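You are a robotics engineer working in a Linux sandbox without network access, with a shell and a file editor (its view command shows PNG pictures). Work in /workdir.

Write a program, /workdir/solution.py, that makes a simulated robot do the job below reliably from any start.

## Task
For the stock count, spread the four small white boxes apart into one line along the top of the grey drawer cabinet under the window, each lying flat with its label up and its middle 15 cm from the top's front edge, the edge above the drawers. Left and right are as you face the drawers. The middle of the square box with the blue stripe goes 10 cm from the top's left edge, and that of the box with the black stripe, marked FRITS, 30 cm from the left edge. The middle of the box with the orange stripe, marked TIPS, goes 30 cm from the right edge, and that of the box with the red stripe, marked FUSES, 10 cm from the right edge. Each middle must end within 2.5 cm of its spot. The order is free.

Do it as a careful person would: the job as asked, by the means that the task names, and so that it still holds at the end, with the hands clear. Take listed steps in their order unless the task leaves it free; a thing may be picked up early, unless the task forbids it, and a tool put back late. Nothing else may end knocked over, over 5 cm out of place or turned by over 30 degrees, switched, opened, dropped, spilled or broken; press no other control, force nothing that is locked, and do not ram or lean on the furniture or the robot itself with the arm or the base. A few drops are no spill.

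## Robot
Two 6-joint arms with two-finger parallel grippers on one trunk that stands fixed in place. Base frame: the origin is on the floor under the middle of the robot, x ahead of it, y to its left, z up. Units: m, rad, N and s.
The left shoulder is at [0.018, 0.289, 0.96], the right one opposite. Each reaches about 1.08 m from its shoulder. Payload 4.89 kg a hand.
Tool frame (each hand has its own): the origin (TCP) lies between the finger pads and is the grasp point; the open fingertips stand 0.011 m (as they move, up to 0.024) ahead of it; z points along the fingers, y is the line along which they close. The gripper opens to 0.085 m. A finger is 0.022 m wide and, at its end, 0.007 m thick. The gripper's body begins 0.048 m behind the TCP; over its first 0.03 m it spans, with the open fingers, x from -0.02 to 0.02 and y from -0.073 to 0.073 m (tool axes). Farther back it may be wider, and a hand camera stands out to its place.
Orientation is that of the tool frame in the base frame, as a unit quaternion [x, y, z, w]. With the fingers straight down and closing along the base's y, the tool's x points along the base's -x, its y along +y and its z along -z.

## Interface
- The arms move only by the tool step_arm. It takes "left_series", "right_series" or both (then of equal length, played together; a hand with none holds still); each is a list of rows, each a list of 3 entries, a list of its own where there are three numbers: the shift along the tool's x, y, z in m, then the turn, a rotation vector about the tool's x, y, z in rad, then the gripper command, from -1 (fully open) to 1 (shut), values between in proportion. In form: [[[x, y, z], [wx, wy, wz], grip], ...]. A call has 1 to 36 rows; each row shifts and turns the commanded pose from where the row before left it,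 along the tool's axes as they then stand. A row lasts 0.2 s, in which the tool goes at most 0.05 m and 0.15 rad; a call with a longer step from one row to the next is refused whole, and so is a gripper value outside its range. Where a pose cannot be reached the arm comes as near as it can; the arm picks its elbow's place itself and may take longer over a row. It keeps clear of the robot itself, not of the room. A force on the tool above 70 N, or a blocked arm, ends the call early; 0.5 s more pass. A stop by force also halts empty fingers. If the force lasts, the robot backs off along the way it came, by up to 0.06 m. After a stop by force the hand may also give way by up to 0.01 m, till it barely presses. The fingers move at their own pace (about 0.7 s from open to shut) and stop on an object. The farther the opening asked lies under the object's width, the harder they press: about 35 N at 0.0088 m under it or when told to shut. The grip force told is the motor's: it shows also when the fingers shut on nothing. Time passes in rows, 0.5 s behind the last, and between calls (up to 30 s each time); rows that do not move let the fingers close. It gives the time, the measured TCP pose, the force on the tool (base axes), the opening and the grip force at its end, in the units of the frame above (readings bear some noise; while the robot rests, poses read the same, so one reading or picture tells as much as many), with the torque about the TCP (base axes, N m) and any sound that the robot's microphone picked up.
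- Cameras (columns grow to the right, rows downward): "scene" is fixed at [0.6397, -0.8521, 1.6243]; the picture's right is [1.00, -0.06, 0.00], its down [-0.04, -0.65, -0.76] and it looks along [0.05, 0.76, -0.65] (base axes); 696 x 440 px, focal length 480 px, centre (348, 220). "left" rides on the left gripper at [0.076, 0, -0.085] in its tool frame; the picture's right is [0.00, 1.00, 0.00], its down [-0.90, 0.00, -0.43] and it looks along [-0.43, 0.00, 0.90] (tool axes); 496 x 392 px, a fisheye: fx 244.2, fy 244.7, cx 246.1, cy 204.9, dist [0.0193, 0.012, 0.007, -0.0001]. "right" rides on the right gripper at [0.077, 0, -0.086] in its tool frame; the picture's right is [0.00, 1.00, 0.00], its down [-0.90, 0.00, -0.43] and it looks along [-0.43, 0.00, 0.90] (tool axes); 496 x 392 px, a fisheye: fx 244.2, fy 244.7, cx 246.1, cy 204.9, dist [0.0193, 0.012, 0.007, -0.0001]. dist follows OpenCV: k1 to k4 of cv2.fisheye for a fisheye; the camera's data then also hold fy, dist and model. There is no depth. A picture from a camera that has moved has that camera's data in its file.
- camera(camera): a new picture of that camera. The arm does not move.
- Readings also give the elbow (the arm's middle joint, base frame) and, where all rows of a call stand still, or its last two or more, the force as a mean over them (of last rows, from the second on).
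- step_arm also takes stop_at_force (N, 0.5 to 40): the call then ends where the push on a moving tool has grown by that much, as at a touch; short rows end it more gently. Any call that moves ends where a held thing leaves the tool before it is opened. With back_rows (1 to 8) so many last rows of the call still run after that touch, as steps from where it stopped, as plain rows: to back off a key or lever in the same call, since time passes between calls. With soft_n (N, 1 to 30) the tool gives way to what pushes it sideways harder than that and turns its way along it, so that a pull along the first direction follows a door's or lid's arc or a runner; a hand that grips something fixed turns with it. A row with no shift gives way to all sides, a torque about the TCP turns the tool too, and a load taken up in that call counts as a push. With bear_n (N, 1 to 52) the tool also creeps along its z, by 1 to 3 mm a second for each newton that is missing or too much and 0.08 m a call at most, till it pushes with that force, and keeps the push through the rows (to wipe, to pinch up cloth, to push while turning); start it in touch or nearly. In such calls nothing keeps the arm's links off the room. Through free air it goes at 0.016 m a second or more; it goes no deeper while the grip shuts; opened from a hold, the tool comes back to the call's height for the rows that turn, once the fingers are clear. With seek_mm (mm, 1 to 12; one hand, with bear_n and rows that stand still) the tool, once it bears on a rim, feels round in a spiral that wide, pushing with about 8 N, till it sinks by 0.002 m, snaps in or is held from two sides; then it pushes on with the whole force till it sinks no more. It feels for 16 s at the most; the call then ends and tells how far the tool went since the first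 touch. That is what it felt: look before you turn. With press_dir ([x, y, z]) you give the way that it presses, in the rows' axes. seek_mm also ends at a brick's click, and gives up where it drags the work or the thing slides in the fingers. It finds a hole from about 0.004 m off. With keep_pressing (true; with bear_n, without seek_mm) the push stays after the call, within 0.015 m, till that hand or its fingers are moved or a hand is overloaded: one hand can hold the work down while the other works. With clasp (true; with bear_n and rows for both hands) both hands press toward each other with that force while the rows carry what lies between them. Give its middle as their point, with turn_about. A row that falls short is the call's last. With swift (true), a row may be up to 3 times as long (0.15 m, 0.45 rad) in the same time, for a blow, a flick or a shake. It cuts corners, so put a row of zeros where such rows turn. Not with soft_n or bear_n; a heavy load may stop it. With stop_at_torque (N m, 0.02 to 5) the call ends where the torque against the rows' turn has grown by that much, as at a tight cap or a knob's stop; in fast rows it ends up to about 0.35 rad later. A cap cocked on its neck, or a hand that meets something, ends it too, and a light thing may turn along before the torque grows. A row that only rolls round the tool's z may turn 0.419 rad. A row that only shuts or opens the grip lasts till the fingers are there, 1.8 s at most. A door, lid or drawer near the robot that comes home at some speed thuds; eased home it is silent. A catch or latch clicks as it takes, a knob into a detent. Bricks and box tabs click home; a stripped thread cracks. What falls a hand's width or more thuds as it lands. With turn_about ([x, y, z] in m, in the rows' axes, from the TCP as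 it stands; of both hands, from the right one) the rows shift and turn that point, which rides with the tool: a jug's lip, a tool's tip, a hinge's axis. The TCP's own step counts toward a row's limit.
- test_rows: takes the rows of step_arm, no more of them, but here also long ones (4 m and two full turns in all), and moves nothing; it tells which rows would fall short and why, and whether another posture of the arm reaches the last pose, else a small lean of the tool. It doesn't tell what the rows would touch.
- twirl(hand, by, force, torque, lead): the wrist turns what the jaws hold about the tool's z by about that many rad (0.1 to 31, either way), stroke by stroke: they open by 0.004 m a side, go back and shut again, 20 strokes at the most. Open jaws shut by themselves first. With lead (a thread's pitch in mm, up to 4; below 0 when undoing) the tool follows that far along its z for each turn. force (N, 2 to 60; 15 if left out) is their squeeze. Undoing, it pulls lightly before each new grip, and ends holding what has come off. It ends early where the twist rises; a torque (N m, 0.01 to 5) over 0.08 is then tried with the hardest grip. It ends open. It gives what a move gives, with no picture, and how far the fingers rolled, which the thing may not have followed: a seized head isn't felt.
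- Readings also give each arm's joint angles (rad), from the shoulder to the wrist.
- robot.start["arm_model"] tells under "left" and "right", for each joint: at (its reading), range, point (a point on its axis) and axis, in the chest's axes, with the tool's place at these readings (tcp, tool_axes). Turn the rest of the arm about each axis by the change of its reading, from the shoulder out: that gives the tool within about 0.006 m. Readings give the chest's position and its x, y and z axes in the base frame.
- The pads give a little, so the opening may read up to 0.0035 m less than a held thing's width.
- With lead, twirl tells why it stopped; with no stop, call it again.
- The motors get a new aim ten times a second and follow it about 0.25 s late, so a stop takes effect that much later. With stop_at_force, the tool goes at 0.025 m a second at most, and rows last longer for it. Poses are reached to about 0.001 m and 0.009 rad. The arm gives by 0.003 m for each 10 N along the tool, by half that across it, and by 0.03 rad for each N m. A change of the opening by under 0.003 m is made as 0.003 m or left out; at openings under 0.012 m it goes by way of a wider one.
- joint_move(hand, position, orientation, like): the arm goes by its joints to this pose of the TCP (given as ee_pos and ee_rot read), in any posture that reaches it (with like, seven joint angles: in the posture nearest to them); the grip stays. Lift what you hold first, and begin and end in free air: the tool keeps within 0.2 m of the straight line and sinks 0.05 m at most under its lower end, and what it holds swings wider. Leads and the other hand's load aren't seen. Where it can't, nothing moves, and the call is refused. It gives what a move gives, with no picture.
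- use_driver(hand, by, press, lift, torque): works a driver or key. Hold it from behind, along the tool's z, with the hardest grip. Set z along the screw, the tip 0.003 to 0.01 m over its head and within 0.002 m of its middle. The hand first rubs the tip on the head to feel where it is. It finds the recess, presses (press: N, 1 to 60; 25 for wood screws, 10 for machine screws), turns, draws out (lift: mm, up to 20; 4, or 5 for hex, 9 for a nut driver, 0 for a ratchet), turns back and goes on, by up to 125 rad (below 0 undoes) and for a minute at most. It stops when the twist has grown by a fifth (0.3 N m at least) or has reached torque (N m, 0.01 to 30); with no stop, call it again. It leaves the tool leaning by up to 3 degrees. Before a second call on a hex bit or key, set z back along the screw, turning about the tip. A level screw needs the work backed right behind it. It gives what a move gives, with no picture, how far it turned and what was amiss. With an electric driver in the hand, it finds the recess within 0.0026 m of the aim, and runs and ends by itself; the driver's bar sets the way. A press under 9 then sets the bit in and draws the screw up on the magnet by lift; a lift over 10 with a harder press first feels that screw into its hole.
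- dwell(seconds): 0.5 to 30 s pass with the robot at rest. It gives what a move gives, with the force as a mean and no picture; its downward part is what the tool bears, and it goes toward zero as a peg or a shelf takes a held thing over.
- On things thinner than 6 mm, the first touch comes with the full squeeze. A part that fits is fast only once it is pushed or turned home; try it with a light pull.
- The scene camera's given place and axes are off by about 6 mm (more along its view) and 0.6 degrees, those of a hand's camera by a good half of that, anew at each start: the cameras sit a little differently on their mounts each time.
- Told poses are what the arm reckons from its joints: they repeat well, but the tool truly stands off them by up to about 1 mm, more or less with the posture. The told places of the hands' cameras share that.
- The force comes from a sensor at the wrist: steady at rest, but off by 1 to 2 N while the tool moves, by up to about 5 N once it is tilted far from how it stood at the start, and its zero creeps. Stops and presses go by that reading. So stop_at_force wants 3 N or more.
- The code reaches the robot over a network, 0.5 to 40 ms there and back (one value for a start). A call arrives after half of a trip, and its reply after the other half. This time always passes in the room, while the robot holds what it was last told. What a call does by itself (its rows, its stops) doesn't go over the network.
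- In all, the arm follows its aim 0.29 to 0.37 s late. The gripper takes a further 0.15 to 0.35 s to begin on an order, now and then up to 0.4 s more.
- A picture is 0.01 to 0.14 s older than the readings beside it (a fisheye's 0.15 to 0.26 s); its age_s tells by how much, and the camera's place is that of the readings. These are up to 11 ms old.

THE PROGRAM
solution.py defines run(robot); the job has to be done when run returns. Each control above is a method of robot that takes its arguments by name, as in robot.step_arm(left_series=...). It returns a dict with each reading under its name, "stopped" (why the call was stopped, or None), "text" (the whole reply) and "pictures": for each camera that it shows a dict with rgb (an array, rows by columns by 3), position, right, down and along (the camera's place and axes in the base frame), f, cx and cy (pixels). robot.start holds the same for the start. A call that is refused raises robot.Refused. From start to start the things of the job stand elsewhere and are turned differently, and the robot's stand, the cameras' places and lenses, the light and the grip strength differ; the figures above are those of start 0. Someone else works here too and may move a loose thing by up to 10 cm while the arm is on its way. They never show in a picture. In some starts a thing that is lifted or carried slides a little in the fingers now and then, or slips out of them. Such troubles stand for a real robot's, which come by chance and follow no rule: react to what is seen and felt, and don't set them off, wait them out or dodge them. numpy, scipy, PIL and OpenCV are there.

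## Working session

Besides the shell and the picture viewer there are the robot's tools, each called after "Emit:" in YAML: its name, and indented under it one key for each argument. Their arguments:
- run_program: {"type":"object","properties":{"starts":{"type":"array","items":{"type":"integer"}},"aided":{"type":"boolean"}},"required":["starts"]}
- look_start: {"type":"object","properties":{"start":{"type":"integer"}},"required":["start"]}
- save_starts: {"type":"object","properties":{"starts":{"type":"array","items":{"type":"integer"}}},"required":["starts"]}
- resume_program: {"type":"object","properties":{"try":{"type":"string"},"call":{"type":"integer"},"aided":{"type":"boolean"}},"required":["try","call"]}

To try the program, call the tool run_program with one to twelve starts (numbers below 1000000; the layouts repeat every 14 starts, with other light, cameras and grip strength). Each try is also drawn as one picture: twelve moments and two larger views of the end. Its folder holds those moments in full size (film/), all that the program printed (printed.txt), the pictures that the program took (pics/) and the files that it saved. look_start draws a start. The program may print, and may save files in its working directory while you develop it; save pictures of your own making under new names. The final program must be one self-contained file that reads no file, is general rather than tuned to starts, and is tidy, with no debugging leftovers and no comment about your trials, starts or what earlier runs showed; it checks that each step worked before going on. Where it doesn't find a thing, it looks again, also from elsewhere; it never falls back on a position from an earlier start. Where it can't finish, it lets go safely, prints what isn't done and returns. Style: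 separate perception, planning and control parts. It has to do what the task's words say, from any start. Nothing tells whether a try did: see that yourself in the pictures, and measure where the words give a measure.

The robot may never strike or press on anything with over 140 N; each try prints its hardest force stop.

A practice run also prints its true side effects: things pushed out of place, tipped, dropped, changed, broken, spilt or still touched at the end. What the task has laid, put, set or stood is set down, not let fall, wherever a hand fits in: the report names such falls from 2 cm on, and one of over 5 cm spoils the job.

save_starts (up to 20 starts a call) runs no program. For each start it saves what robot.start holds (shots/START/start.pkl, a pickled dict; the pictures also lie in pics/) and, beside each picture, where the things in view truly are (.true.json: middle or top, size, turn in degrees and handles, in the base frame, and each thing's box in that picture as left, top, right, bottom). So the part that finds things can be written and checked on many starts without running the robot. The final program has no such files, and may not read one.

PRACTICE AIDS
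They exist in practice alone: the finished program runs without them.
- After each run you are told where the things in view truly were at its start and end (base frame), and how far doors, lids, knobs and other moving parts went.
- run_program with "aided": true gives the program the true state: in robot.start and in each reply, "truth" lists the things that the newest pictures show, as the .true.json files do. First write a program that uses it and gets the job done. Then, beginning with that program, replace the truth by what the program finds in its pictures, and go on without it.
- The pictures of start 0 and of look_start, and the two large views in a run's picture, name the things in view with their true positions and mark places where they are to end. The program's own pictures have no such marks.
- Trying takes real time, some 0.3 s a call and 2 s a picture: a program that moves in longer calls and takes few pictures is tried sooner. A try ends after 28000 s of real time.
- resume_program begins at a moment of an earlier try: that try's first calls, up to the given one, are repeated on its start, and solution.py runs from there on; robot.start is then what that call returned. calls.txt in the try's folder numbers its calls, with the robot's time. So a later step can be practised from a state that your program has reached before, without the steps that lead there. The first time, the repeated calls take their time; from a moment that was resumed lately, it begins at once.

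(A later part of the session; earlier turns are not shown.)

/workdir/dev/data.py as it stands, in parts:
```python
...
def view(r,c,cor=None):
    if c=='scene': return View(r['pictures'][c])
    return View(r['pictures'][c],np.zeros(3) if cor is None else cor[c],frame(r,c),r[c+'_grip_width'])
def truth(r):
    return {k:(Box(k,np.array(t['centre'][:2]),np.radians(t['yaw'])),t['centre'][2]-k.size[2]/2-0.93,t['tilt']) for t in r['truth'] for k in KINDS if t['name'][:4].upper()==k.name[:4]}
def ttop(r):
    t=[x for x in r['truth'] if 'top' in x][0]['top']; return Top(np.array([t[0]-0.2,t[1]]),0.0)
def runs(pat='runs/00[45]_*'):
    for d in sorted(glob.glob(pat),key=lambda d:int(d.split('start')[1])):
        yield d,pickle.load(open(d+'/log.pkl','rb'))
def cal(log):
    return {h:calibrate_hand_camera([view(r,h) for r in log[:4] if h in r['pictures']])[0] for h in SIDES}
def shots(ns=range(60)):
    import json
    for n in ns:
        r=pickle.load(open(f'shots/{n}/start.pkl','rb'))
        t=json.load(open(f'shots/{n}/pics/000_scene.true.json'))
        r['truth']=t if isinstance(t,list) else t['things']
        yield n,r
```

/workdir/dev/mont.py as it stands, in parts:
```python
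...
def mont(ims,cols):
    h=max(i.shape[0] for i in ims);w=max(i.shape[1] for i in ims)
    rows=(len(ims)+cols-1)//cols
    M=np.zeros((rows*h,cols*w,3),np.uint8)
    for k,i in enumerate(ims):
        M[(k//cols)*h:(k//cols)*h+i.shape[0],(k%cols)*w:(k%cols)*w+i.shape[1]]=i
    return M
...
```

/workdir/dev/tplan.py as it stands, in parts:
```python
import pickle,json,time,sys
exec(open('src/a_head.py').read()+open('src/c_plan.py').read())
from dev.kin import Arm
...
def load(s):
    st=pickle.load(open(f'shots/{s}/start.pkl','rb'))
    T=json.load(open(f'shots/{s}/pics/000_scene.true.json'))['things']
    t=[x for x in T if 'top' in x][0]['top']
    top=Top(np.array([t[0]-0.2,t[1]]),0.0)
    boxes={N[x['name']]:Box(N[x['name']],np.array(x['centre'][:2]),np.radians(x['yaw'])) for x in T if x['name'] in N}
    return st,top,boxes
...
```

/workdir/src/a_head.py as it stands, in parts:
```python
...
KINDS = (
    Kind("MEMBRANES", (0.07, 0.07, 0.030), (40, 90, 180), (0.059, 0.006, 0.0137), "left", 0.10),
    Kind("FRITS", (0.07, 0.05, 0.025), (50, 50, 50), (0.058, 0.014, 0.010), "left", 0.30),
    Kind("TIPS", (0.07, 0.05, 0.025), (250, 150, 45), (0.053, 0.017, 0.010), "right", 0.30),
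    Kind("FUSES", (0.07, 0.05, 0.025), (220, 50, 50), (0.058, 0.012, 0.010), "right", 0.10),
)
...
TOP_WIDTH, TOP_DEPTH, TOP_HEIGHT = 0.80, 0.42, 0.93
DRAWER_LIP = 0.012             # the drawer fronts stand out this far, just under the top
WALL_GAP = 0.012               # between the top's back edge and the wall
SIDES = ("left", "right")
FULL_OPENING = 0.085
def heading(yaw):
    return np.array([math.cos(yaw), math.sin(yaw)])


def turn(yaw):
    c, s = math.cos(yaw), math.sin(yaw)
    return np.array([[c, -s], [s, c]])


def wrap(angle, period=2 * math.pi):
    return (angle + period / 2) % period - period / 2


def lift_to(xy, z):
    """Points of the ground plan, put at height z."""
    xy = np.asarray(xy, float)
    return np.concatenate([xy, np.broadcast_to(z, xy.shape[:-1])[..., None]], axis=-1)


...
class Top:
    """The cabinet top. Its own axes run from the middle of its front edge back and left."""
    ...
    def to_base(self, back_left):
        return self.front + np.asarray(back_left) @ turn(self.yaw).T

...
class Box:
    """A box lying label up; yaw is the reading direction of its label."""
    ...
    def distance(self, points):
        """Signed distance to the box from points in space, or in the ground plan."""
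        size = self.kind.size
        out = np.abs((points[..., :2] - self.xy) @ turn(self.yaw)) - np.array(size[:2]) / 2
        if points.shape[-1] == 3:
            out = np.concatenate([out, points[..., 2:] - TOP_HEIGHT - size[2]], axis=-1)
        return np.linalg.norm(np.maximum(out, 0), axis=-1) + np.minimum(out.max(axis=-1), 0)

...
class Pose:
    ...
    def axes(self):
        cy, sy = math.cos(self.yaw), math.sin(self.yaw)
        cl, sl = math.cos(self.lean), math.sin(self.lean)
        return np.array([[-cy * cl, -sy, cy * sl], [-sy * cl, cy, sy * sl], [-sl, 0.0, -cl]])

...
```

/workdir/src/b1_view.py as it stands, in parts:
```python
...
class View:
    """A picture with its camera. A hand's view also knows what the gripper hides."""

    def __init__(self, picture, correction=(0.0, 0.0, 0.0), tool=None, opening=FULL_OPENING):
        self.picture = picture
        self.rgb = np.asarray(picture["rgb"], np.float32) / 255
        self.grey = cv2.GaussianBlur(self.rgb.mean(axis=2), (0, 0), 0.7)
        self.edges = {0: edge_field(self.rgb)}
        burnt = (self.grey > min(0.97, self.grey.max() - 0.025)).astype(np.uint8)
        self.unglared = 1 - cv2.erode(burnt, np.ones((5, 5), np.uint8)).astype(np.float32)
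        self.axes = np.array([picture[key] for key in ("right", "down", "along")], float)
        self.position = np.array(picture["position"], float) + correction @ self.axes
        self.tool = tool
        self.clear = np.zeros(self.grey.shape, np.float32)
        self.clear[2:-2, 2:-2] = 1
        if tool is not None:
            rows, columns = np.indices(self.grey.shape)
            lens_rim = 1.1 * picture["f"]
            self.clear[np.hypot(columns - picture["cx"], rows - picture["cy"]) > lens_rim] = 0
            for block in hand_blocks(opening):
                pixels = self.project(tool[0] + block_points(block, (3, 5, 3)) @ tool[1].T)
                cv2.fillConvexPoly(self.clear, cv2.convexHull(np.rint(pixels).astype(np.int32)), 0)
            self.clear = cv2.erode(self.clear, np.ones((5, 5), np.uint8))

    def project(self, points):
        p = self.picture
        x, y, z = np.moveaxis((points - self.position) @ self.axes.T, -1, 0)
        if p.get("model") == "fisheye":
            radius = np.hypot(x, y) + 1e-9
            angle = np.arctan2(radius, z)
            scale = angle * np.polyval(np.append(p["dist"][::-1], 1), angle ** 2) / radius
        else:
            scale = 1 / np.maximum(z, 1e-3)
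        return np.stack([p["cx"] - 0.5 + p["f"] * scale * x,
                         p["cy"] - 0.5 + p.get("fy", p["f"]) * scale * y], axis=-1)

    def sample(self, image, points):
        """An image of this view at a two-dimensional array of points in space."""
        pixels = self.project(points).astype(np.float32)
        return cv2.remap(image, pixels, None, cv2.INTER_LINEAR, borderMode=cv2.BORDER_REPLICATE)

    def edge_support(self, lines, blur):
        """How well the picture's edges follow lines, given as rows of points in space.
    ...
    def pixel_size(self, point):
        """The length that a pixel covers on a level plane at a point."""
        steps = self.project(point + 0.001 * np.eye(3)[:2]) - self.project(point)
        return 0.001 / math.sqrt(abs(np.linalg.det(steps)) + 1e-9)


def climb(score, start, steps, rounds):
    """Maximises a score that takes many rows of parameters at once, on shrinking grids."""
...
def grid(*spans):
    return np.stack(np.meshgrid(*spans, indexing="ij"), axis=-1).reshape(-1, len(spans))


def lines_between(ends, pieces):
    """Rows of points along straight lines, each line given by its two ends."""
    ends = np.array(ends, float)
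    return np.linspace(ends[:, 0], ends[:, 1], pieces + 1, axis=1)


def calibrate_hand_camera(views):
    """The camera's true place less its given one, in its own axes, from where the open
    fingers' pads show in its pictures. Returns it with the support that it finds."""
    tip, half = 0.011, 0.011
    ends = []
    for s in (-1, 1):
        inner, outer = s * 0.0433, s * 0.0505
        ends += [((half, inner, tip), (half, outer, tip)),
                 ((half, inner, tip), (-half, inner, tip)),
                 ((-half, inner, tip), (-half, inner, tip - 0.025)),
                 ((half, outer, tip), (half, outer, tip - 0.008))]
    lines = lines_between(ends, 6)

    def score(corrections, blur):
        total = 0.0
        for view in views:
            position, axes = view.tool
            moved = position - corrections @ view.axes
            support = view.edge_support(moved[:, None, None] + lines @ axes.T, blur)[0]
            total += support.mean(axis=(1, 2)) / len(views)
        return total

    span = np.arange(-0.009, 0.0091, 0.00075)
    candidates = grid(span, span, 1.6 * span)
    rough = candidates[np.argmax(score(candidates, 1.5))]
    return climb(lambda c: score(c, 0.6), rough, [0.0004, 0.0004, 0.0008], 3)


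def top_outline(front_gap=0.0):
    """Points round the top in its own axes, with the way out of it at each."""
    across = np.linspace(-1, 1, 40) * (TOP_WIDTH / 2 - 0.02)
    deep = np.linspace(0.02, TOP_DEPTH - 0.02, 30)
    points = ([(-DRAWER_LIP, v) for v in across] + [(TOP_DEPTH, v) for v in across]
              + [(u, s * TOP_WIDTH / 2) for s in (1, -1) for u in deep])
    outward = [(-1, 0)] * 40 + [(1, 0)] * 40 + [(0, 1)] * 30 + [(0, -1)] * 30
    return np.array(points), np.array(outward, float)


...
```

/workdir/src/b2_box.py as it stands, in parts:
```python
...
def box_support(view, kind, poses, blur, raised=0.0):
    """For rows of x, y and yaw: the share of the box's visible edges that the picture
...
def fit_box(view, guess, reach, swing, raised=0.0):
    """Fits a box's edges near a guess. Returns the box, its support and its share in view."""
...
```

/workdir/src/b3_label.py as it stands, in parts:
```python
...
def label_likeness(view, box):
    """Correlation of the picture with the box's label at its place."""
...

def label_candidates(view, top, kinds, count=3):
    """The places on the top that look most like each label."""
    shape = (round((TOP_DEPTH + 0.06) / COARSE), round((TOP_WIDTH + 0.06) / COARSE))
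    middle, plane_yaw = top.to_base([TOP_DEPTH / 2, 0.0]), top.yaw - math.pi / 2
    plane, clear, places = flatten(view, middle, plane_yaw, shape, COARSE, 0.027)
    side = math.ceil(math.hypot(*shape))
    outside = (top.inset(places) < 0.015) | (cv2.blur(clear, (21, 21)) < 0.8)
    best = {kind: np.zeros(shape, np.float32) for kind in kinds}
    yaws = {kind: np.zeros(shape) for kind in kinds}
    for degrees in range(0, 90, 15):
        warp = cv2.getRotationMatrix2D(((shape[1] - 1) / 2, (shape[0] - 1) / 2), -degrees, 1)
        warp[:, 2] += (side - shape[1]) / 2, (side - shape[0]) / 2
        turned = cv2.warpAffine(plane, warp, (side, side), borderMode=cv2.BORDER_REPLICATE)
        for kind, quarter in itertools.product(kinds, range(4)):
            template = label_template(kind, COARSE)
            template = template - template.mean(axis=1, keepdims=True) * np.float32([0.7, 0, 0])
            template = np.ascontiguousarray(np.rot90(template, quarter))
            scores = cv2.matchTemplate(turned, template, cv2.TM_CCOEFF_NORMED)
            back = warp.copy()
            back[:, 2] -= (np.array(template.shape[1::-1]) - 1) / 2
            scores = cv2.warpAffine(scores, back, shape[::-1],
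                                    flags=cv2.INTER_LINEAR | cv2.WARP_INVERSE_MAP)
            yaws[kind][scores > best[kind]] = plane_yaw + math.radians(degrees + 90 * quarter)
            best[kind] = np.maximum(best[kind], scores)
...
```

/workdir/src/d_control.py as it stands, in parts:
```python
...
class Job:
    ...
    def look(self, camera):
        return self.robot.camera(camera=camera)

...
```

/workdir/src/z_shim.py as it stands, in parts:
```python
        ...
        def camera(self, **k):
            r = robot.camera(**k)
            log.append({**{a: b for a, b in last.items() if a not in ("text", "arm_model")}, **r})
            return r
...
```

View /workdir/dev/a.png

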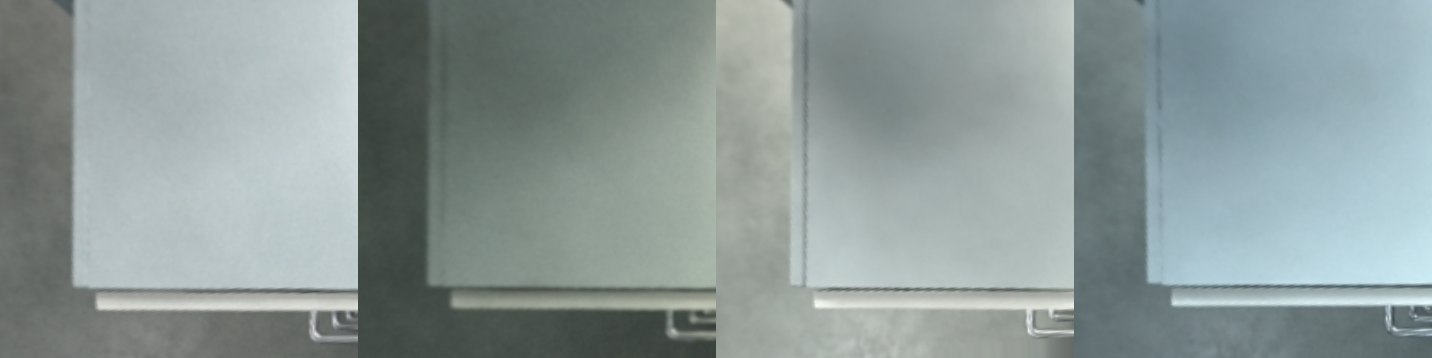

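```bash
cd /workdir && python - <<'EOF'
s=open('src/a_head.py').read()
s=s.replace("DRAWER_LIP = 0.012 ","DRAWER_LIP = 0.016 ")
open('src/a_head.py','w').write(s)
s=open('src/b1_view.py').read()
s=s.replace('''    """A picture with its camera. A hand's view also knows what the gripper hides."""

    def __init__(self, picture, correction=(0.0, 0.0, 0.0), tool=None, opening=FULL_OPENING):''','''    """A picture with its camera, corrected by a shift and a turn in the camera's own axes.
    A hand's view also knows what the gripper hides."""

    def __init__(self, picture, correction=np.zeros(6), tool=None, opening=FULL_OPENING):''')
s=s.replace('''        self.axes = np.array([picture[key] for key in ("right", "down", "along")], float)
        self.position = np.array(picture["position"], float) + correction @ self.axes
''','''        given = np.array([picture[key] for key in ("right", "down", "along")], float)
        self.position = np.array(picture["position"], float) + correction[:3] @ given
        self.axes = Rotation.from_rotvec(correction[3:] @ given).apply(given)
''')
s=s.replace('''    """The camera's true place less its given one, in its own axes, from where the open
    fingers' pads show in its pictures. Returns it with the support that it finds."""''','''    """A hand camera's correction, from where the open fingers' pads show in its pictures.
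    Returns it with the support that it finds."""''')
s=s.replace('''    return climb(lambda c: score(c, 0.6), rough, [0.0004, 0.0004, 0.0008], 3)
''','''    shift, support = climb(lambda c: score(c, 0.6), rough, [0.0004, 0.0004, 0.0008], 3)
    return np.append(shift, np.zeros(3)), support
''')
i=s.index("def top_outline")
s=s[:i]+'''def rim(gap):
    """Four rows of points, in the top's own axes, a gap outside its front, back and sides."""
    side, front, back = TOP_WIDTH / 2, -DRAWER_LIP, TOP_DEPTH
    return lines_between([((u, 0.02 - side), (u, side - 0.02)) for u in (front - gap, back + gap)]
                         + [((0.02, v), (back - 0.02, v)) for v in (side + gap, -side - gap)], 29)


def rim_steps(view, inside, outside):
    """How much darker a view is at points outside the rim than inside, and where it sees both."""
    within, out = (view.sample(view.grey, points) for points in (inside, outside))
    clear = view.sample(view.clear, inside) * view.sample(view.clear, outside)
    return clear * np.tanh(2.5 * (within - out) / (within + out + 0.1)), clear


def fit_top(views, near=None):
    """Lays the top's outline on the pictures: from afar where they turn darker all round
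    it, from near on any step in brightness. Returns it with how clearly each edge shows."""

    def steps(poses, gap):
        cos, sin = np.cos(poses[:, 2:]), np.sin(poses[:, 2:])
        sides = [lift_to(np.stack([poses[:, :1] + cos * u - sin * v,
                                   poses[:, 1:2] + sin * u + cos * v], -1), TOP_HEIGHT)
                 for u, v in (rim(s * gap).reshape(-1, 2).T for s in (-1, 1))]
        return np.stack([rim_steps(view, *sides) for view in views], axis=1)

    def score(poses, gap):
        step = steps(poses, gap)[0]
        return (step if near is None else np.maximum(step, -0.7 * step)).mean(axis=(0, 2))

    if near is None:
        poses = grid(np.arange(0.45, 0.86, 0.015), np.arange(-0.35, 0.351, 0.02),
                     np.radians(np.arange(-24, 25, 3)))
        scores = np.concatenate([score(part, 0.014) for part in np.array_split(poses, 8)])
    else:
        span = np.arange(-0.036, 0.037, 0.006)
        poses = [*near.front, near.yaw] + grid(span, span, np.radians([-3, -1.5, 0, 1.5, 3]))
        scores = score(poses, 0.007)
    pose, _ = climb(lambda p: score(p, 0.007), poses[np.argmax(scores)], [0.004, 0.004, 0.01], 2)
    pose, _ = climb(lambda p: score(p, 0.003), pose, [0.002, 0.002, 0.004], 3)
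    step, seen = np.abs(steps(pose[None], 0.006)).reshape(2, len(views), 4, -1).sum(axis=(1, 3))
    return Top(pose[:2], float(pose[2])), step / np.maximum(seen, 10)


def calibrate_scene_camera(view, top):
    """The fixed camera's correction, from where the top's rim shows in its picture."""
    spread = np.array([0.004, 0.004, 0.01, 0.007, 0.007, 0.007])

    def score(corrections, gap, blur):
        shift, spin = (corrections[:, None, part] @ view.axes for part in (slice(3), slice(3, 6)))
        inside, edge, outside = (points - shift - np.cross(spin, points - view.position)
                                 for points in (lift_to(top.to_base(rim(s * gap).reshape(-1, 2)),
                                                        TOP_HEIGHT) for s in (-1, 0, 1)))
        step = rim_steps(view, inside, outside)[0]
        support = view.edge_support(edge.reshape(len(edge), 4, -1, 3), blur)[0]
        return (np.maximum(step, -0.7 * step).mean(axis=1) + W * support.mean(axis=(1, 2))
                - PR * ((corrections / spread) ** 2).sum(axis=1))

    tilts = np.arange(-0.028, 0.029, 0.0035)
    candidates = grid([0], [0], [-0.016, 0, 0.016], tilts, tilts, [-0.012, 0, 0.012])
    rough = candidates[np.argmax(score(candidates, 0.008, 2.0))]
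    rough, _ = climb(lambda c: score(c, 0.006, 1.0), rough, spread * [0.5, 0.5, 0.5, 0.3, 0.3, 0.5], 2)
    return climb(lambda c: score(c, 0.004, 0.6), rough, spread * [0.3, 0.3, 0.3, 0.15, 0.15, 0.3], 2)[0]
W=0.5;PR=0.002
'''
open('src/b1_view.py','w').write(s)
s=open('dev/data.py').read()
s=s.replace("np.zeros(3) if cor","np.zeros(6) if cor")
open('dev/data.py','w').write(s)
EOF
cat > dev/t10.py <<'EOF'
from dev.data import *
import dev.data as D
np.set_printoptions(precision=1,suppress=True,linewidth=200)
cv2.setNumThreads(1)
S=[]
for n,r in shots(): S.append((n,r,r,ttop(r)))
for d,log in runs(): S.append((d[-7:],log[0],log[-1],ttop(log[0])))
def job(a):
    (n,r0,r,T),D.W,D.PR=a
    t=time.time();c=calibrate_scene_camera(view(r0,'scene'),T);t=time.time()-t
    v=View(r['pictures']['scene'],c);out=[]
    for k,(b,dz,_) in truth(r).items():
        f,s,iv=fit_box(v,b,0.012,0.03);out.append((*(f.xy-b.xy)*1000,s,t))
    return out
from multiprocessing import Pool
for W,PR in ((0.5,0.002),(0,0.001),(2,0.004)):
    R=Pool(2).map(job,[(s,W,PR) for s in S])
    for X in (R[:60],R[60:]):
        X=np.array(sum(X,[]));print(W,PR,'med',np.median(X[:,:2],0),np.percentile(abs(X[:,:2]),[50,90,98,100],0).T.ravel(),X[:,3].mean())
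    print([(s[0],np.median(r,0)[:2]) for s,r in zip(S,R) if np.linalg.norm(np.median(r,0)[:2])>7][:8])
E=[]
for d,log in runs():
    cor=cal(log);T=ttop(log[0])
    c,con0=fit_top([view(log[0],x,cor) for x in ('scene',*SIDES)])
    f,con=fit_top([view(r,list(r['pictures'])[0],cor) for r in log[2:4]],c)
    print(d[-7:],(c.front-T.front)*1000,round(np.degrees(c.yaw),1),100*con0,(f.front-T.front)*1000,round(np.degrees(f.yaw),2),100*con)
EOF
time python -m dev.t10
```

```text
0.5 0.002 med [-1.6  0.3] [ 1.8  6.2 11.6 16.6  1.2  3.   4.8  5.6] 0.38459844986597697
0.5 0.002 med [-2.  -0.2] [2.  8.7 9.6 9.6 1.  2.8 3.9 5.4] 0.38639732769557406
[(3, array([-8.9, -3.4])), (8, array([-9.2, -2.5])), (11, array([-10.1,  -3.3])), (19, array([-16.4,  -0.3])), (31, array([-9.1,  3.7])), (50, array([-10.5,  -3.4])), ('_start3', array([-9., -2.])), ('_start8', array([-8.8, -1. ]))]
0 0.001 med [-1.6  0. ] [ 1.8  4.  11.  16.2  0.8  2.2  2.6  3. ] 0.38536247809727986
0 0.001 med [-1.   0.1] [1.1 4.2 8.3 9.4 0.9 2.9 3.6 5. ] 0.3878199372972761
[(8, array([-8.6, -1. ])), (19, array([-15.9,  -0.2])), (50, array([-10. ,  -2.2])), ('_start8', array([-8.1, -0.2]))]
2 0.004 med [-7.6 -0.2] [ 7.6 15.6 16.6 17.4  1.8  4.4  6.   8.2] 0.39041589498519896
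2 0.004 med [-9.1 -0.2] [ 9.1 16.1 17.1 17.6  1.5  4.2  8.1 11.2] 0.4105663810457502
[(0, array([-12.1,  -1.7])), (2, array([-16.4,   1.2])), (3, array([-9. ,  4.8])), (4, array([-15.8,  -0.1])), (5, array([-12.9,  -0.1])), (7, array([-8.6, -4. ])), (8, array([-8.7, -2.5])), (10, array([-14.3,   3.5]))]
_start0 [-8.   3.5] 0.3 [31.3 71.2 45.6 58.3] [-1. -1.] 0.0 [63.5 47.9 35.9 65.6]
_start1 [-6.5 -1.5] -0.5 [49.8 66.4 42.4 61.4] [-2.  0.] -0.11 [74.8 30.8 24.8 64.4]
_start2 [-19.5  -8.5] 0.2 [14.1 56.4 10.9 54.9] [-0.5 -2. ] 0.0 [53.6 41.1 17.1 65.9]
_start3 [-10.  -2.] -0.5 [28.7  9.6 50.7 40.6] [0.5 2.5] -0.34 [64.  37.3 24.3 59.3]
_start4 [12.5 14.5] 0.3 [51.2 29.2 12.8 33.5] [-1.5  4. ] 0.0 [51.  35.   7.1 53.5]
_start5 [14.   3.5] -0.3 [43.4 57.9 22.   7.4] [0.  2.5] -0.11 [35.6 43.1 17.4 36.2]
_start6 [-6. -2.] 0.2 [33.8 46.1 11.4 43.1] [-2. -1.] 0.0 [59.7 22.9 22.6 61.8]
_start7 [-5.5 -4.5] -0.2 [14.8 62.3 40.  25.1] [-1.   1.5] -0.06 [50.4 35.9 13.2 53.1]
_start8 [-10.   -3.5] -0.1 [38.7 27.3 55.9 58.8] [-2.  -2.5] 0.06 [75.9 37.2 33.4 72.6]
_start9 [-5.5  0. ] -0.3 [28.9 69.9 37.3 39.1] [-1.  1.] -0.29 [67.7 43.9 24.3 66.7]
start10 [-12.   -7.5] 0.1 [47.7 29.  21.6 18. ] [-2. -3.] 0.17 [65.  33.2 14.2 61.8]
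start11 [-8.5  6. ] 0.0 [18.3  9.5 53.  36.4] [-1.   2.5] -0.17 [48.8 42.4 17.  52.5]
start12 [-9.5  1. ] -0.2 [43.4  1.1 15.8 44.3] [-1.5 -0.5] -0.11 [48.1 36.2 12.6 55.3]
start13 [ 3.  13.5] 0.3 [63.5 49.1 39.7 21.3] [-1.5 -2. ] -0.11 [66.4 37.7 29.3 70.1]
real	1m30.368s
user	2m17.433s
sys	0m4.005s
```

```bash
cd /workdir && python - <<'EOF'
s=open('src/b1_view.py').read()
i=s.index("def calibrate_scene_camera")
s=s[:i]+'''def calibrate_scene_camera(view, top):
    """The fixed camera's correction, from where the top's rim shows in its picture."""
    spread = np.array([0.004, 0.004, 0.01, 0.007, 0.007, 0.007])

    def score(corrections, gap):
        shift, spin = (corrections[:, None, part] @ view.axes for part in (slice(3), slice(3, 6)))
        sides = (lift_to(top.to_base(rim(s * gap)), TOP_HEIGHT) for s in (-1, 1))
        step, _ = rim_steps(view, *(p - shift - np.cross(spin, p - view.position) for p in sides))
        return either_way(step).mean(axis=1) - 0.001 * ((corrections / spread) ** 2).sum(axis=1)

    tilts = np.arange(-0.028, 0.029, 0.0035)
    candidates = grid([0], [0], [-0.016, 0, 0.016], tilts, tilts, [-0.012, 0, 0.012])
    best = candidates[np.argmax(score(candidates, 0.008))]
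    best, _ = climb(lambda c: score(c, 0.006), best, 0.4 * spread, 2)
    return climb(lambda c: score(c, 0.004), best, 0.2 * spread, 2)[0]
'''
s=s.replace('''    """Four rows of points, in the top's own axes, a gap outside its front, back and sides."""
    side, front, back = TOP_WIDTH / 2, -DRAWER_LIP, TOP_DEPTH
    return lines_between([((u, 0.02 - side), (u, side - 0.02)) for u in (front - gap, back + gap)]
                         + [((0.02, v), (back - 0.02, v)) for v in (side + gap, -side - gap)], 29)
''','''    """Points in the top's own axes, a gap outside its front, back, left and right edge."""
    side, front, back = TOP_WIDTH / 2, -DRAWER_LIP, TOP_DEPTH
    ends = ([((u, 0.02 - side), (u, side - 0.02)) for u in (front - gap, back + gap)]
            + [((0.02, v), (back - 0.02, v)) for v in (side + gap, -side - gap)])
    return lines_between(ends, 29).reshape(-1, 2)
''')
s=s.replace('''def fit_top(views''','''def either_way(step):
    """Counts a step also where the floor beyond the rim is brighter than the top."""
    return np.maximum(step, -0.7 * step)


def fit_top(views''')
s=s.replace("(step if near is None else np.maximum(step, -0.7 * step))","(step if near is None else either_way(step))")
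s=s.replace("rim(s * gap).reshape(-1, 2).T","rim(s * gap).T")
open('src/b1_view.py','w').write(s)
EOF
cat > dev/t3.py <<'EOF'
from dev.data import *
import sys
np.set_printoptions(precision=1,suppress=True,linewidth=200)
cv2.setNumThreads(1)
def job(a):
    d,log=a;ALL=[];rng=np.random.default_rng(0)
    cor=cal(log);sc=calibrate_scene_camera(view(log[0],'scene'),ttop(log[0]))
    for i,r in enumerate(log[1:],1):
        c=list(r['pictures'])[0]
        v=View(r['pictures'][c],sc) if c=='scene' else view(r,c,cor)
        if c=='scene' and 1<i<len(log)-1: continue
        for k,(b,dz,tilt) in truth(r).items():
            if dz>0.003: continue
            if c=='scene': typ='scene';ax=0
            else:
                p,R=v.tool;ax=math.atan2(-R[0,1],R[1,1])
                rel=R.T@(np.append(b.xy,0.945+dz)-p)
                typ='survey' if p[2]>1.1 else 'hover' if abs(rel[2]-0.08)<0.02 and np.hypot(*rel[:2])<0.02 else 'grasp' if np.linalg.norm(rel)<0.03 and dz<0.005 else 'near' if 0.985<p[2]<1.03 and np.linalg.norm(rel)<0.17 else None
            if typ is None: continue
            reach=0.008 if typ=='grasp' else 0.02
            g=Box(k,b.xy+rng.uniform(-.6,.6,2)*reach,b.yaw+rng.uniform(-.05,.05))
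            t=time.time();f,s,iv=fit_box(v,g,reach,0.12);t=time.time()-t
            e=(f.xy-b.xy)@turn(ax)*1000
            a=rng.uniform(0,6.28);w=Box(k,b.xy+heading(a)*rng.uniform(.04,.1),b.yaw+rng.choice([0,rng.uniform(-.5,.5)]))
            fw,sw,ivw=fit_box(v,w,reach,0.12)
            if np.linalg.norm(fw.xy-b.xy)<0.006 or any(o[0].distance(fw.xy)<0.018 for kk,o in truth(r).items() if kk!=k): sw=0
            ALL.append((typ,d[-7:],i,k.name,*e,np.degrees(wrap(f.yaw-b.yaw)),s,iv,label_likeness(v,f),sw,ivw,label_likeness(v,fw),t))
    return ALL
from multiprocessing import Pool
ALL=sum(Pool(2).map(job,list(runs())),[])
pickle.dump(ALL,open('dev/t3.pkl','wb'))
S=np.full((900,1500,3),255,np.uint8)
for j,typ in enumerate(('scene','survey','hover','near','grasp')):
    A=[a for a in ALL if a[0]==typ];X=np.array([a[4:] for a in A])
    G=X[(X[:,4]>0.5)&(X[:,3]>0.35)]
    print(typ,len(A),len(G),'med',np.median(G[:,:3],0),'p90',np.percentile(abs(G[:,:3]),90,0),'max',abs(G[:,:3]).max(0),X[:,-1].mean())
    ox,oy=(j%3)*500+20,(j//3)*450+430
    P=lambda s,l:(int(ox+s*650),int(oy-(max(l,-0.2)+0.2)*340))
    cv2.putText(S,typ,(ox,oy-410),0,0.6,(0,0,0))
    for s in (0,.1,.2,.3,.4,.5,.6): cv2.line(S,P(s,-.2),P(s,1),(220,)*3)
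    for l in (0,.2,.4,.6,.8,1): cv2.line(S,P(0,l),P(.7,l),(220,)*3)
    for x in X:
        if x[4]>0.5: cv2.circle(S,P(x[3],x[5]),2,(0,160,0) if np.hypot(*x[:2])<(9 if j<2 else 5) else (255,0,0),-1)
        if x[7]>0.5 and x[6]>0: cv2.circle(S,P(x[6],x[8]),2,(0,0,255),-1)
cv2.imwrite('dev/a.png',S)
EOF
time python -m dev.t3
```

```text
scene 112 111 med [-0.8  0.2 -0.1] p90 [4.  2.3 1.4] max [10.7  3.3  2.7] 0.036195414406912665
survey 320 297 med [-2.3 -0.8 -0.2] p90 [4.5 3.3 1.1] max [ 7.9 14.1  2.5] 0.04159727320075035
hover 137 133 med [-2.6 -0.4 -0.2] p90 [4.1 1.2 0.8] max [7.2 2.7 1.8] 0.042931020694927574
near 203 131 med [-2.3 -0.6 -0.2] p90 [4.1 2.2 0.9] max [10.2 11.9  2.6] 0.04448520843618609
grasp 71 68 med [-2.6 -0.7 -0.1] p90 [5.4 2.3 1.1] max [8.9 3.8 1.9] 0.02859938984185877
real	0m52.398s
user	1m34.527s
sys	0m2.645s
```

View /workdir/dev/a.png

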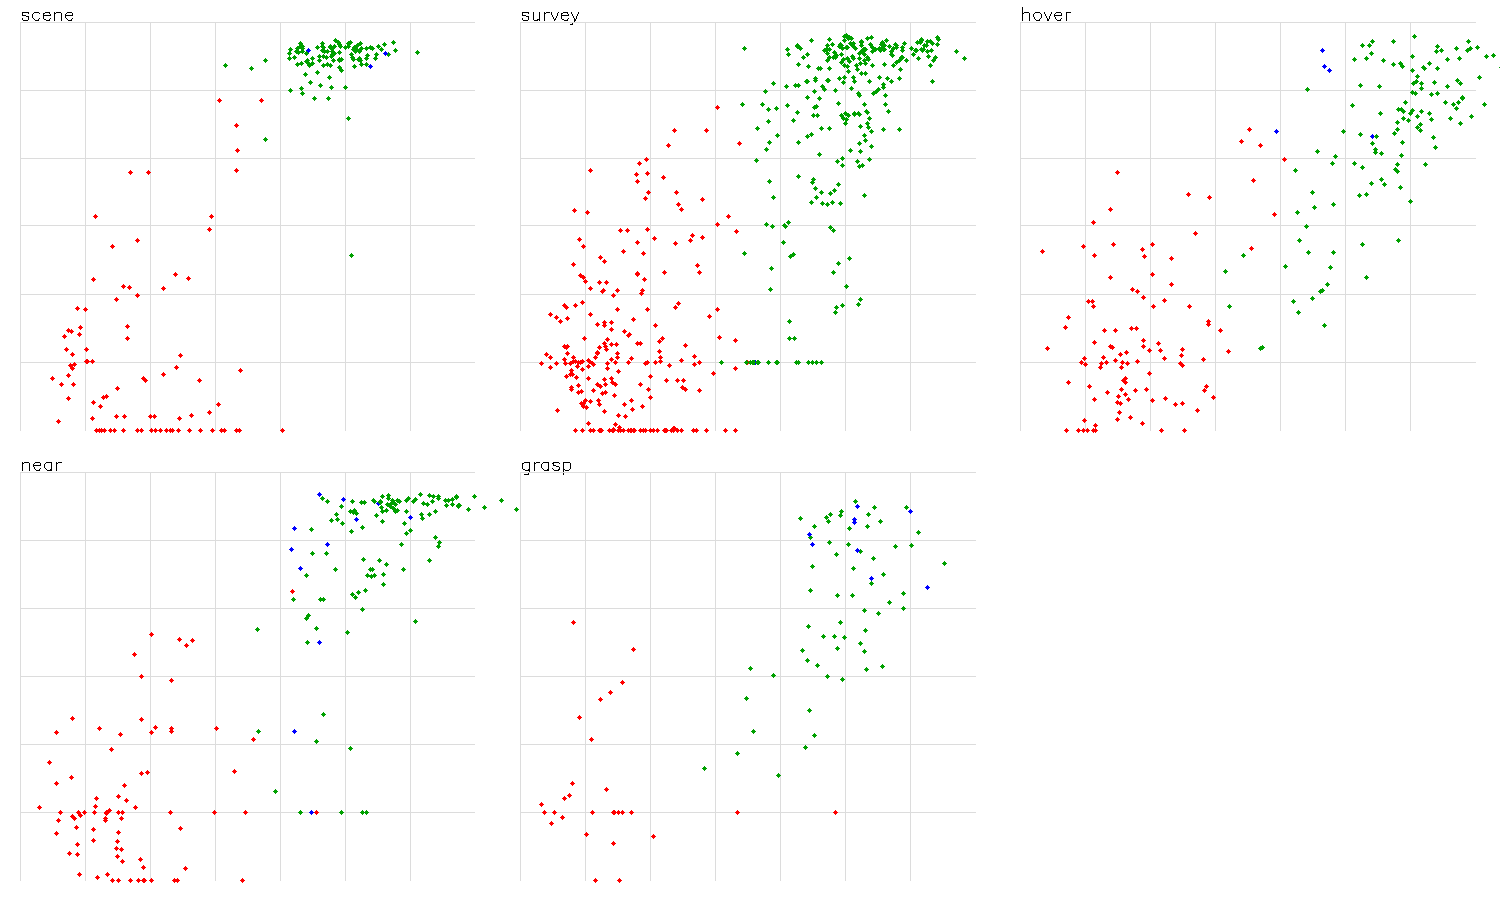

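```bash
cd /workdir && cat > dev/t8.py <<'EOF'
from dev.data import *
np.set_printoptions(precision=2,suppress=True,linewidth=220)
cv2.setNumThreads(1)
def job(a):
    n,r=a
    return [(*(lambda c,s:(*c[:3]*1000,s))(*calibrate_hand_camera([view(r,h)])),n) for h in SIDES]
from multiprocessing import Pool
X=np.array(sum(Pool(2).map(job,list(shots())),[]))
print(X.mean(0),np.median(X,0),X.std(0),np.percentile(X[:,3],[0,2,5,10,50]))
print(X[np.argsort(X[:,3])[:8]]);print(X[np.argsort(-abs(X[:,2]))[:8]])
A=pickle.load(open('dev/t3.pkl','rb'))
for d,log in runs():
    cor=cal(log);o=d[-7:]
    for h in SIDES:
        E=np.array([a[4:6] for a in A if a[0]=='hover' and a[1]==d[-7:] and h in log[a[2]]['pictures']])
        o+=f'  {cor[h][:3]*1000} {calibrate_hand_camera([view(log[0],h)])[0][:3]*1000} {np.median(E,0) if len(E) else None} |'
    print(o)
EOF
python -m dev.t8
```

```text
[-0.4  -2.17 -1.29  0.52 29.5 ] [-0.2  -2.4  -1.2   0.53 29.5 ] [ 2.62  2.28  4.59  0.06 17.32] [0.37 0.39 0.42 0.44 0.53]
[[  0.1   -4.2  -14.2    0.37  42.  ]
 [  2.8   -1.85   2.2    0.37  33.  ]
 [ -6.95  -1.4   -4.2    0.39  33.  ]
 [  3.4   -3.    -1.     0.41  43.  ]
 [ -2.4   -1.1  -10.4    0.42  47.  ]
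 [  1.95  -3.75   0.4    0.42   8.  ]
 [ -3.2   -6.   -13.     0.42  14.  ]
 [  1.3   -2.05  -5.4    0.42  47.  ]]
[[  0.1   -4.2  -14.2    0.37  42.  ]
 [ -1.6   -3.   -14.     0.44  23.  ]
 [ -3.2   -6.   -13.     0.42  14.  ]
 [ -0.45  -2.25 -12.     0.61  50.  ]
 [ -2.4   -1.1  -10.4    0.42  47.  ]
 [  0.3   -4.5  -10.     0.56  56.  ]
 [  0.55  -4.5   -9.8    0.53   0.  ]
 [ -3.45  -2.8   -9.2    0.6   51.  ]]
_start0  [ 0.45 -4.9  -9.4 ] [ 0.55 -4.5  -9.8 ] [-3.1   0.19] |  [ 0.1  -2.15 -0.4 ] [ 0.3  -2.15 -0.8 ] [-2.83 -0.56] |
_start1  [-3.   2.7 -2.6] [-3.   2.7 -2.4] [-2.02 -0.51] |  [ 0.45  2.65 -0.6 ] [ 0.55  2.7  -0.8 ] [-2.46 -0.84] |
_start2  [3.4 0.  8.8] [3.3 0.  8.8] [-2.75 -0.96] |  [ 2.15 -3.2  -2.2 ] [ 2.15 -3.2  -2.2 ] [-2.08 -1.13] |
_start3  [-3.55 -4.05 -1.4 ] [-3.45 -3.65 -1.4 ] [-3.83  1.08] |  [ 5.8  -0.55 -6.4 ] [ 5.7  -0.55 -6.4 ] [-3.14  0.24] |
_start4  [-0.45 -4.6   7.8 ] [-0.3 -3.2  6.4] [-2.94 -0.08] |  [-1.95 -3.2   4.  ] [-1.95 -3.65  4.  ] [-3.74  0.05] |
_start5  [ 0.65 -2.9   0.2 ] [ 0.75 -2.7   0.  ] [-2.31  0.2 ] |  [ 6.4  -2.25  0.4 ] [ 6.4 -0.2 -1.2] [-2.67 -0.29] |
_start6  [ 3.3  -4.05 -2.  ] [ 3.55 -4.2  -2.  ] [-3.23  0.31] |  [-1.7  -0.85  3.6 ] [-1.6  -1.15  3.6 ] [-3.88 -0.84] |
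_start7  [-0.75 -2.35 -3.6 ] [-0.75 -2.35 -3.8 ] [-1.97  0.09] |  [ 2.5  -1.05  7.2 ] [ 2.35 -1.15  6.8 ] [-4.43 -0.22] |
_start8  [ 1.85 -3.55 -0.2 ] [ 1.95 -3.75  0.4 ] [-2.85 -0.03] |  [-0.55 -6.95 -7.6 ] [-0.55 -6.95 -7.4 ] [-2.51 -0.18] |
_start9  [ 0.85 -0.75  3.  ] [ 1.05 -0.75  3.4 ] [-1.54 -0.13] |  [ 0.45 -1.7  -1.  ] [ 0.45 -1.9  -1.2 ] [-2.22 -0.13] |
start10  [-3.5 -1.3 -6.6] [-3.65 -1.15 -6.8 ] [-2.82 -0.95] |  [ 4.4 -0.2  2.2] [4.5 1.7 1. ] [-2.53 -0.68] |
start11  [ 0.95 -2.25  4.8 ] [ 1.05 -2.05  4.6 ] [-2.46  0.24] |  [3.3  3.65 1.2 ] [3.3  3.45 1.2 ] [-2.64  0.86] |
start12  [ 2.05 -0.85  3.6 ] [ 2.05 -0.5   3.8 ] [-1.5   0.47] |  [ 1.6   2.45 -7.2 ] [ 1.8   2.35 -7.2 ] [-2.99 -0.22] |
start13  [-0.75 -2.8  -0.8 ] [-0.85 -2.7  -0.8 ] None |  [ 1.8   0.95 -2.6 ] [ 1.8   0.75 -3.  ] [-2.47 -0.85] |
```

```bash
cd /workdir && python - <<'EOF'
s=open('src/b1_view.py').read()
s=s.replace('''    tip, half = 0.011, 0.011
    ends = []
    for s in (-1, 1):
        inner, outer = s * 0.0433, s * 0.0505
        ends += [((half, inner, tip), (half, outer, tip)),
                 ((half, inner, tip), (-half, inner, tip)),
                 ((-half, inner, tip), (-half, inner, tip - 0.025)),
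                 ((half, outer, tip), (half, outer, tip - 0.008))]
''','''    tip, near, far = 0.011, 0.0085, -0.0135     # the pads' visible outline, in the tool frame
    ends = []
    for s in (-1, 1):
        inner, outer = s * 0.0433, s * 0.0505
        ends += [((near, inner, tip), (near, outer, tip)),
                 ((near, inner, tip), (far, inner, tip)),
                 ((far, inner, tip), (far, inner, tip - 0.025)),
                 ((near, outer, tip), (near, outer, tip - 0.008))]
''')
s=s.replace('''        self.tool = tool
''','''        self.tool, self.opening = tool, opening
''')
s=s.replace('''    def project(self, points):''','''    def corrected(self, correction):
        return View(self.picture, correction, self.tool, self.opening)

    def project(self, points):''')
open('src/b1_view.py','w').write(s)
s=open('src/b3_label.py').read()
s=s.replace("def label_candidates(view, top, kinds, count=3):","def label_candidates(view, top, kinds, count=5):")
s=s.replace("np.float32([0.7, 0, 0])","np.float32([0.6, 0, 0])")
open('src/b3_label.py','w').write(s)
EOF
cat > src/b4_track.py <<'EOF'


def rival_likeness(view, box):
    """How well the likeliest of the other labels would fit at a box's place."""
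    return max(label_likeness(view, replace(box, kind=kind)) for kind in KINDS if kind != box.kind)


class Tracker:
    """Keeps the best knowledge of where each box lies."""

    def __init__(self, top):
        self.top = top
        self.boxes = {}
        self.doubt = {}

    def expect(self, box):
        """Takes a place that has not been seen yet as the guess for the next look."""
        self.boxes[box.kind], self.doubt[box.kind] = box, math.inf

    def forget(self, kind):
        self.boxes.pop(kind, None)

    def note(self, view, box, in_view):
        """Keeps a sighting, unless it merely agrees with a sharper one."""
        doubt = 6 * view.pixel_size(np.append(box.xy, TOP_HEIGHT + box.kind.size[2])) / in_view ** 2
        known = self.boxes.get(box.kind)
        if (known is None or doubt < 1.3 * self.doubt[box.kind]
                or np.linalg.norm(box.xy - known.xy) > doubt):
            self.boxes[box.kind], self.doubt[box.kind] = box, doubt

    def follow(self, view, kinds=KINDS, reach=0.02):
        """Looks for boxes near their known places. Returns the kinds that show there.

        The farther from the known place a fit lies, the clearer it has to be.
        """
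        seen = set()
        for known in [self.boxes[kind] for kind in kinds if kind in self.boxes]:
            if box_support(view, known.kind, np.array([[*known.xy, known.yaw]]), 0.6)[1] < 0.3:
                continue
            box, support, in_view = fit_box(view, known, reach, 0.12)
            if in_view < 0.45 or support < min(0.40, 0.27 + 10 * np.linalg.norm(box.xy - known.xy)):
                continue
            if rival_likeness(view, box) < max(0.75, label_likeness(view, box) + 0.08):
                self.note(view, box, in_view)
                seen.add(box.kind)
        return seen

    def search(self, view, kinds):
        """Looks all over the top for boxes by their labels. Returns the kinds found."""
        sightings = []
        for guess in label_candidates(view, self.top, kinds) if kinds else []:
            box, support, in_view = fit_box(view, guess, 0.006, 0.16)
            likeness = label_likeness(view, box)
            if (in_view > 0.7 and support > 0.36 and likeness + support > 1.14
                    and likeness > rival_likeness(view, box)):
                sightings.append((likeness + support, box, in_view))
        taken = [box for kind, box in self.boxes.items() if kind not in kinds]
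        found = set()
        for _, box, in_view in sorted(sightings, key=lambda sighting: -sighting[0]):
            if box.kind not in found and all(other.distance(box.xy) > 0.014 for other in taken):
                self.forget(box.kind)
                self.note(view, box, in_view)
                taken.append(box)
                found.add(box.kind)
        return found
EOF
cat > dev/t7.py <<'EOF'
from dev.data import *
np.set_printoptions(precision=1,suppress=True,linewidth=200)
cv2.setNumThreads(1)
def rep(tag,tk,r,full):
    out=[]
    for k,(b,_,_) in truth(r).items():
        if k not in tk.boxes: out.append((tag,k.name,'missing'));continue
        f=tk.boxes[k];e=(f.xy-b.xy)*1000;dy=np.degrees(wrap(f.yaw-b.yaw))
        out.append((tag,k.name,'ok' if np.linalg.norm(e)<20 and abs(dy)<6 else 'WRONG',e,round(dy)))
    return out
def job(a):
    n,r=a;T=ttop(r);v=view(r,'scene');v=v.corrected(calibrate_scene_camera(v,T))
    tk=Tracker(T);tk.search(v,KINDS);return rep(n,tk,r,1)
def job2(a):
    d,log=a;T=ttop(log[0]);cor=cal(log);out=[]
    for i,r in enumerate(log):
        c=list(r['pictures'])[0]
        if i and c!='scene' and r[c+'_ee_pos'][2]>1.1:
            tk=Tracker(T);tk.search(view(r,c,cor),KINDS);out+=rep((d[-7:],i),tk,r,0)
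    r=log[-1];v=view(r,'scene');tk=Tracker(T);tk.search(v.corrected(calibrate_scene_camera(view(log[0],'scene'),T)),KINDS)
    return out,rep((d[-7:],'end'),tk,r,0)
from multiprocessing import Pool
from collections import Counter
A=sum(Pool(2).map(job,list(shots())),[])
print(Counter(a[2] for a in A),[a for a in A if a[2]!='ok'][:10])
R=Pool(2).map(job2,list(runs()))
A=sum([r[0] for r in R],[]);print(Counter(a[2] for a in A),[a for a in A if a[2]=='WRONG'][:10])
E=np.array([a[3] for a in A if a[2]=='ok']);print(np.median(E,0),np.percentile(abs(E),[50,90,100],0).T)
A=sum([r[1] for r in R],[]);print(Counter(a[2] for a in A),[a for a in A if a[2]!='ok'][:10])
EOF
time python -m dev.t7
```

```text
Counter({'ok': 234, 'missing': 6}) [(13, 'FRITS', 'missing'), (18, 'MEMBRANES', 'missing'), (21, 'MEMBRANES', 'missing'), (45, 'FRITS', 'missing'), (46, 'FRITS', 'missing'), (47, 'MEMBRANES', 'missing')]
Counter({'ok': 211, 'missing': 109}) []
[ 0.5 -1. ] [[1.1 2.3 4.7]
 [1.4 2.8 4.2]]
Counter({'ok': 53, 'missing': 3}) [(('_start9', 'end'), 'FUSES', 'missing'), (('start12', 'end'), 'MEMBRANES', 'missing'), (('start13', 'end'), 'FUSES', 'missing')]
real	3m32.797s
user	6m30.252s
sys	0m3.289s
```

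```bash
cd /workdir && cat > dev/t8.py <<'EOF'
from dev.data import *
np.set_printoptions(precision=1,suppress=True,linewidth=200)
L={d[-7:]:log for d,log in runs()};S=dict(shots([13,18,21,45,46,47]))
C=[(n,S[n],S[n],k) for n,k in ((13,'FRITS'),(18,'MEMBRANES'),(21,'MEMBRANES'),(45,'FRITS'),(46,'FRITS'),(47,'MEMBRANES'))]+[(n,L[n][0],L[n][-1],k) for n,k in (('_start9','FUSES'),('start12','MEMBRANES'),('start13','FUSES'))]
ims=[]
for n,r0,r,name in C:
    T=ttop(r0);v=view(r,'scene').corrected(calibrate_scene_camera(view(r0,'scene'),T));k=[k for k in KINDS if k.name==name][0];tb=truth(r)[k][0]
    f,s,iv=fit_box(v,tb,0.01,0.05);print(n,name,'at truth',(f.xy-tb.xy)*1000,100*np.array([s,iv,label_likeness(v,f),rival_likeness(v,f)]))
    for j,b in enumerate(label_candidates(v,T,[k],12)):
        if np.linalg.norm(b.xy-tb.xy)<0.02:
            g,s,iv=fit_box(v,b,0.006,0.16);print('    cand',j,(b.xy-tb.xy)*1000,round(np.degrees(wrap(b.yaw-tb.yaw))),(g.xy-tb.xy)*1000,100*np.array([s,iv,label_likeness(v,g)]))
    p=v.project(np.append(tb.xy,0.95)).astype(int);im=np.pad(r['pictures']['scene']['rgb'],((40,40),(40,40),(0,0)))
    ims.append(cv2.resize(im[p[1]:p[1]+80,p[0]:p[0]+80,::-1],None,fx=3.5,fy=3.5,interpolation=cv2.INTER_CUBIC))
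cv2.imwrite('dev/a.png',mont(ims,5))
EOF
python -m dev.t8
```

```text
13 FRITS at truth [ 0.8 -0.8] [ 35.7 100.   86.7  57. ]
    cand 0 [0.5 5. ] 7 [ 0.7 -0.8] [ 35.7 100.   86.7]
18 MEMBRANES at truth [0.2 0.8] [ 38.8 100.   71.9  34.7]
    cand 0 [ 4.5 -5. ] 0 [0.3 0.8] [ 38.8 100.   72.2]
21 MEMBRANES at truth [-4.8 -1.2] [ 32.7 100.   82.1  52.7]
    cand 0 [-3.5 -6. ] 7 [-4.5 -0.6] [ 32.8 100.   81.8]
45 FRITS at truth [-0.2 -2. ] [ 34.7 100.   82.7  55. ]
    cand 0 [-0.5  1. ] 0 [-0.1 -2. ] [ 34.7 100.   82.6]
46 FRITS at truth [-2.2 -0.8] [ 32.  100.   88.3  55.8]
    cand 0 [-3.5  2. ] -1 [-2.3 -0.8] [ 31.9 100.   88.4]
47 MEMBRANES at truth [0.2 1.8] [ 52.3 100.   54.2  26.7]
    cand 1 [2.5 3. ] 8 [0.1 1.8] [ 52.3 100.   54.3]
_start9 FUSES at truth [-0.8 -1.4] [ 37.9 100.   80.9  67.7]
    cand 0 [0.5 3. ] 0 [-0.5 -3.2] [ 37.8 100.   65. ]
start12 MEMBRANES at truth [-1.4  3. ] [51.  80.3 30.9  4.8]
start13 FUSES at truth [0.8 5. ] [ 31.6 100.   86.7  72.3]
    cand 1 [1.5 4. ] 0 [0.7 4.6] [ 31.7 100.   87.3]
```

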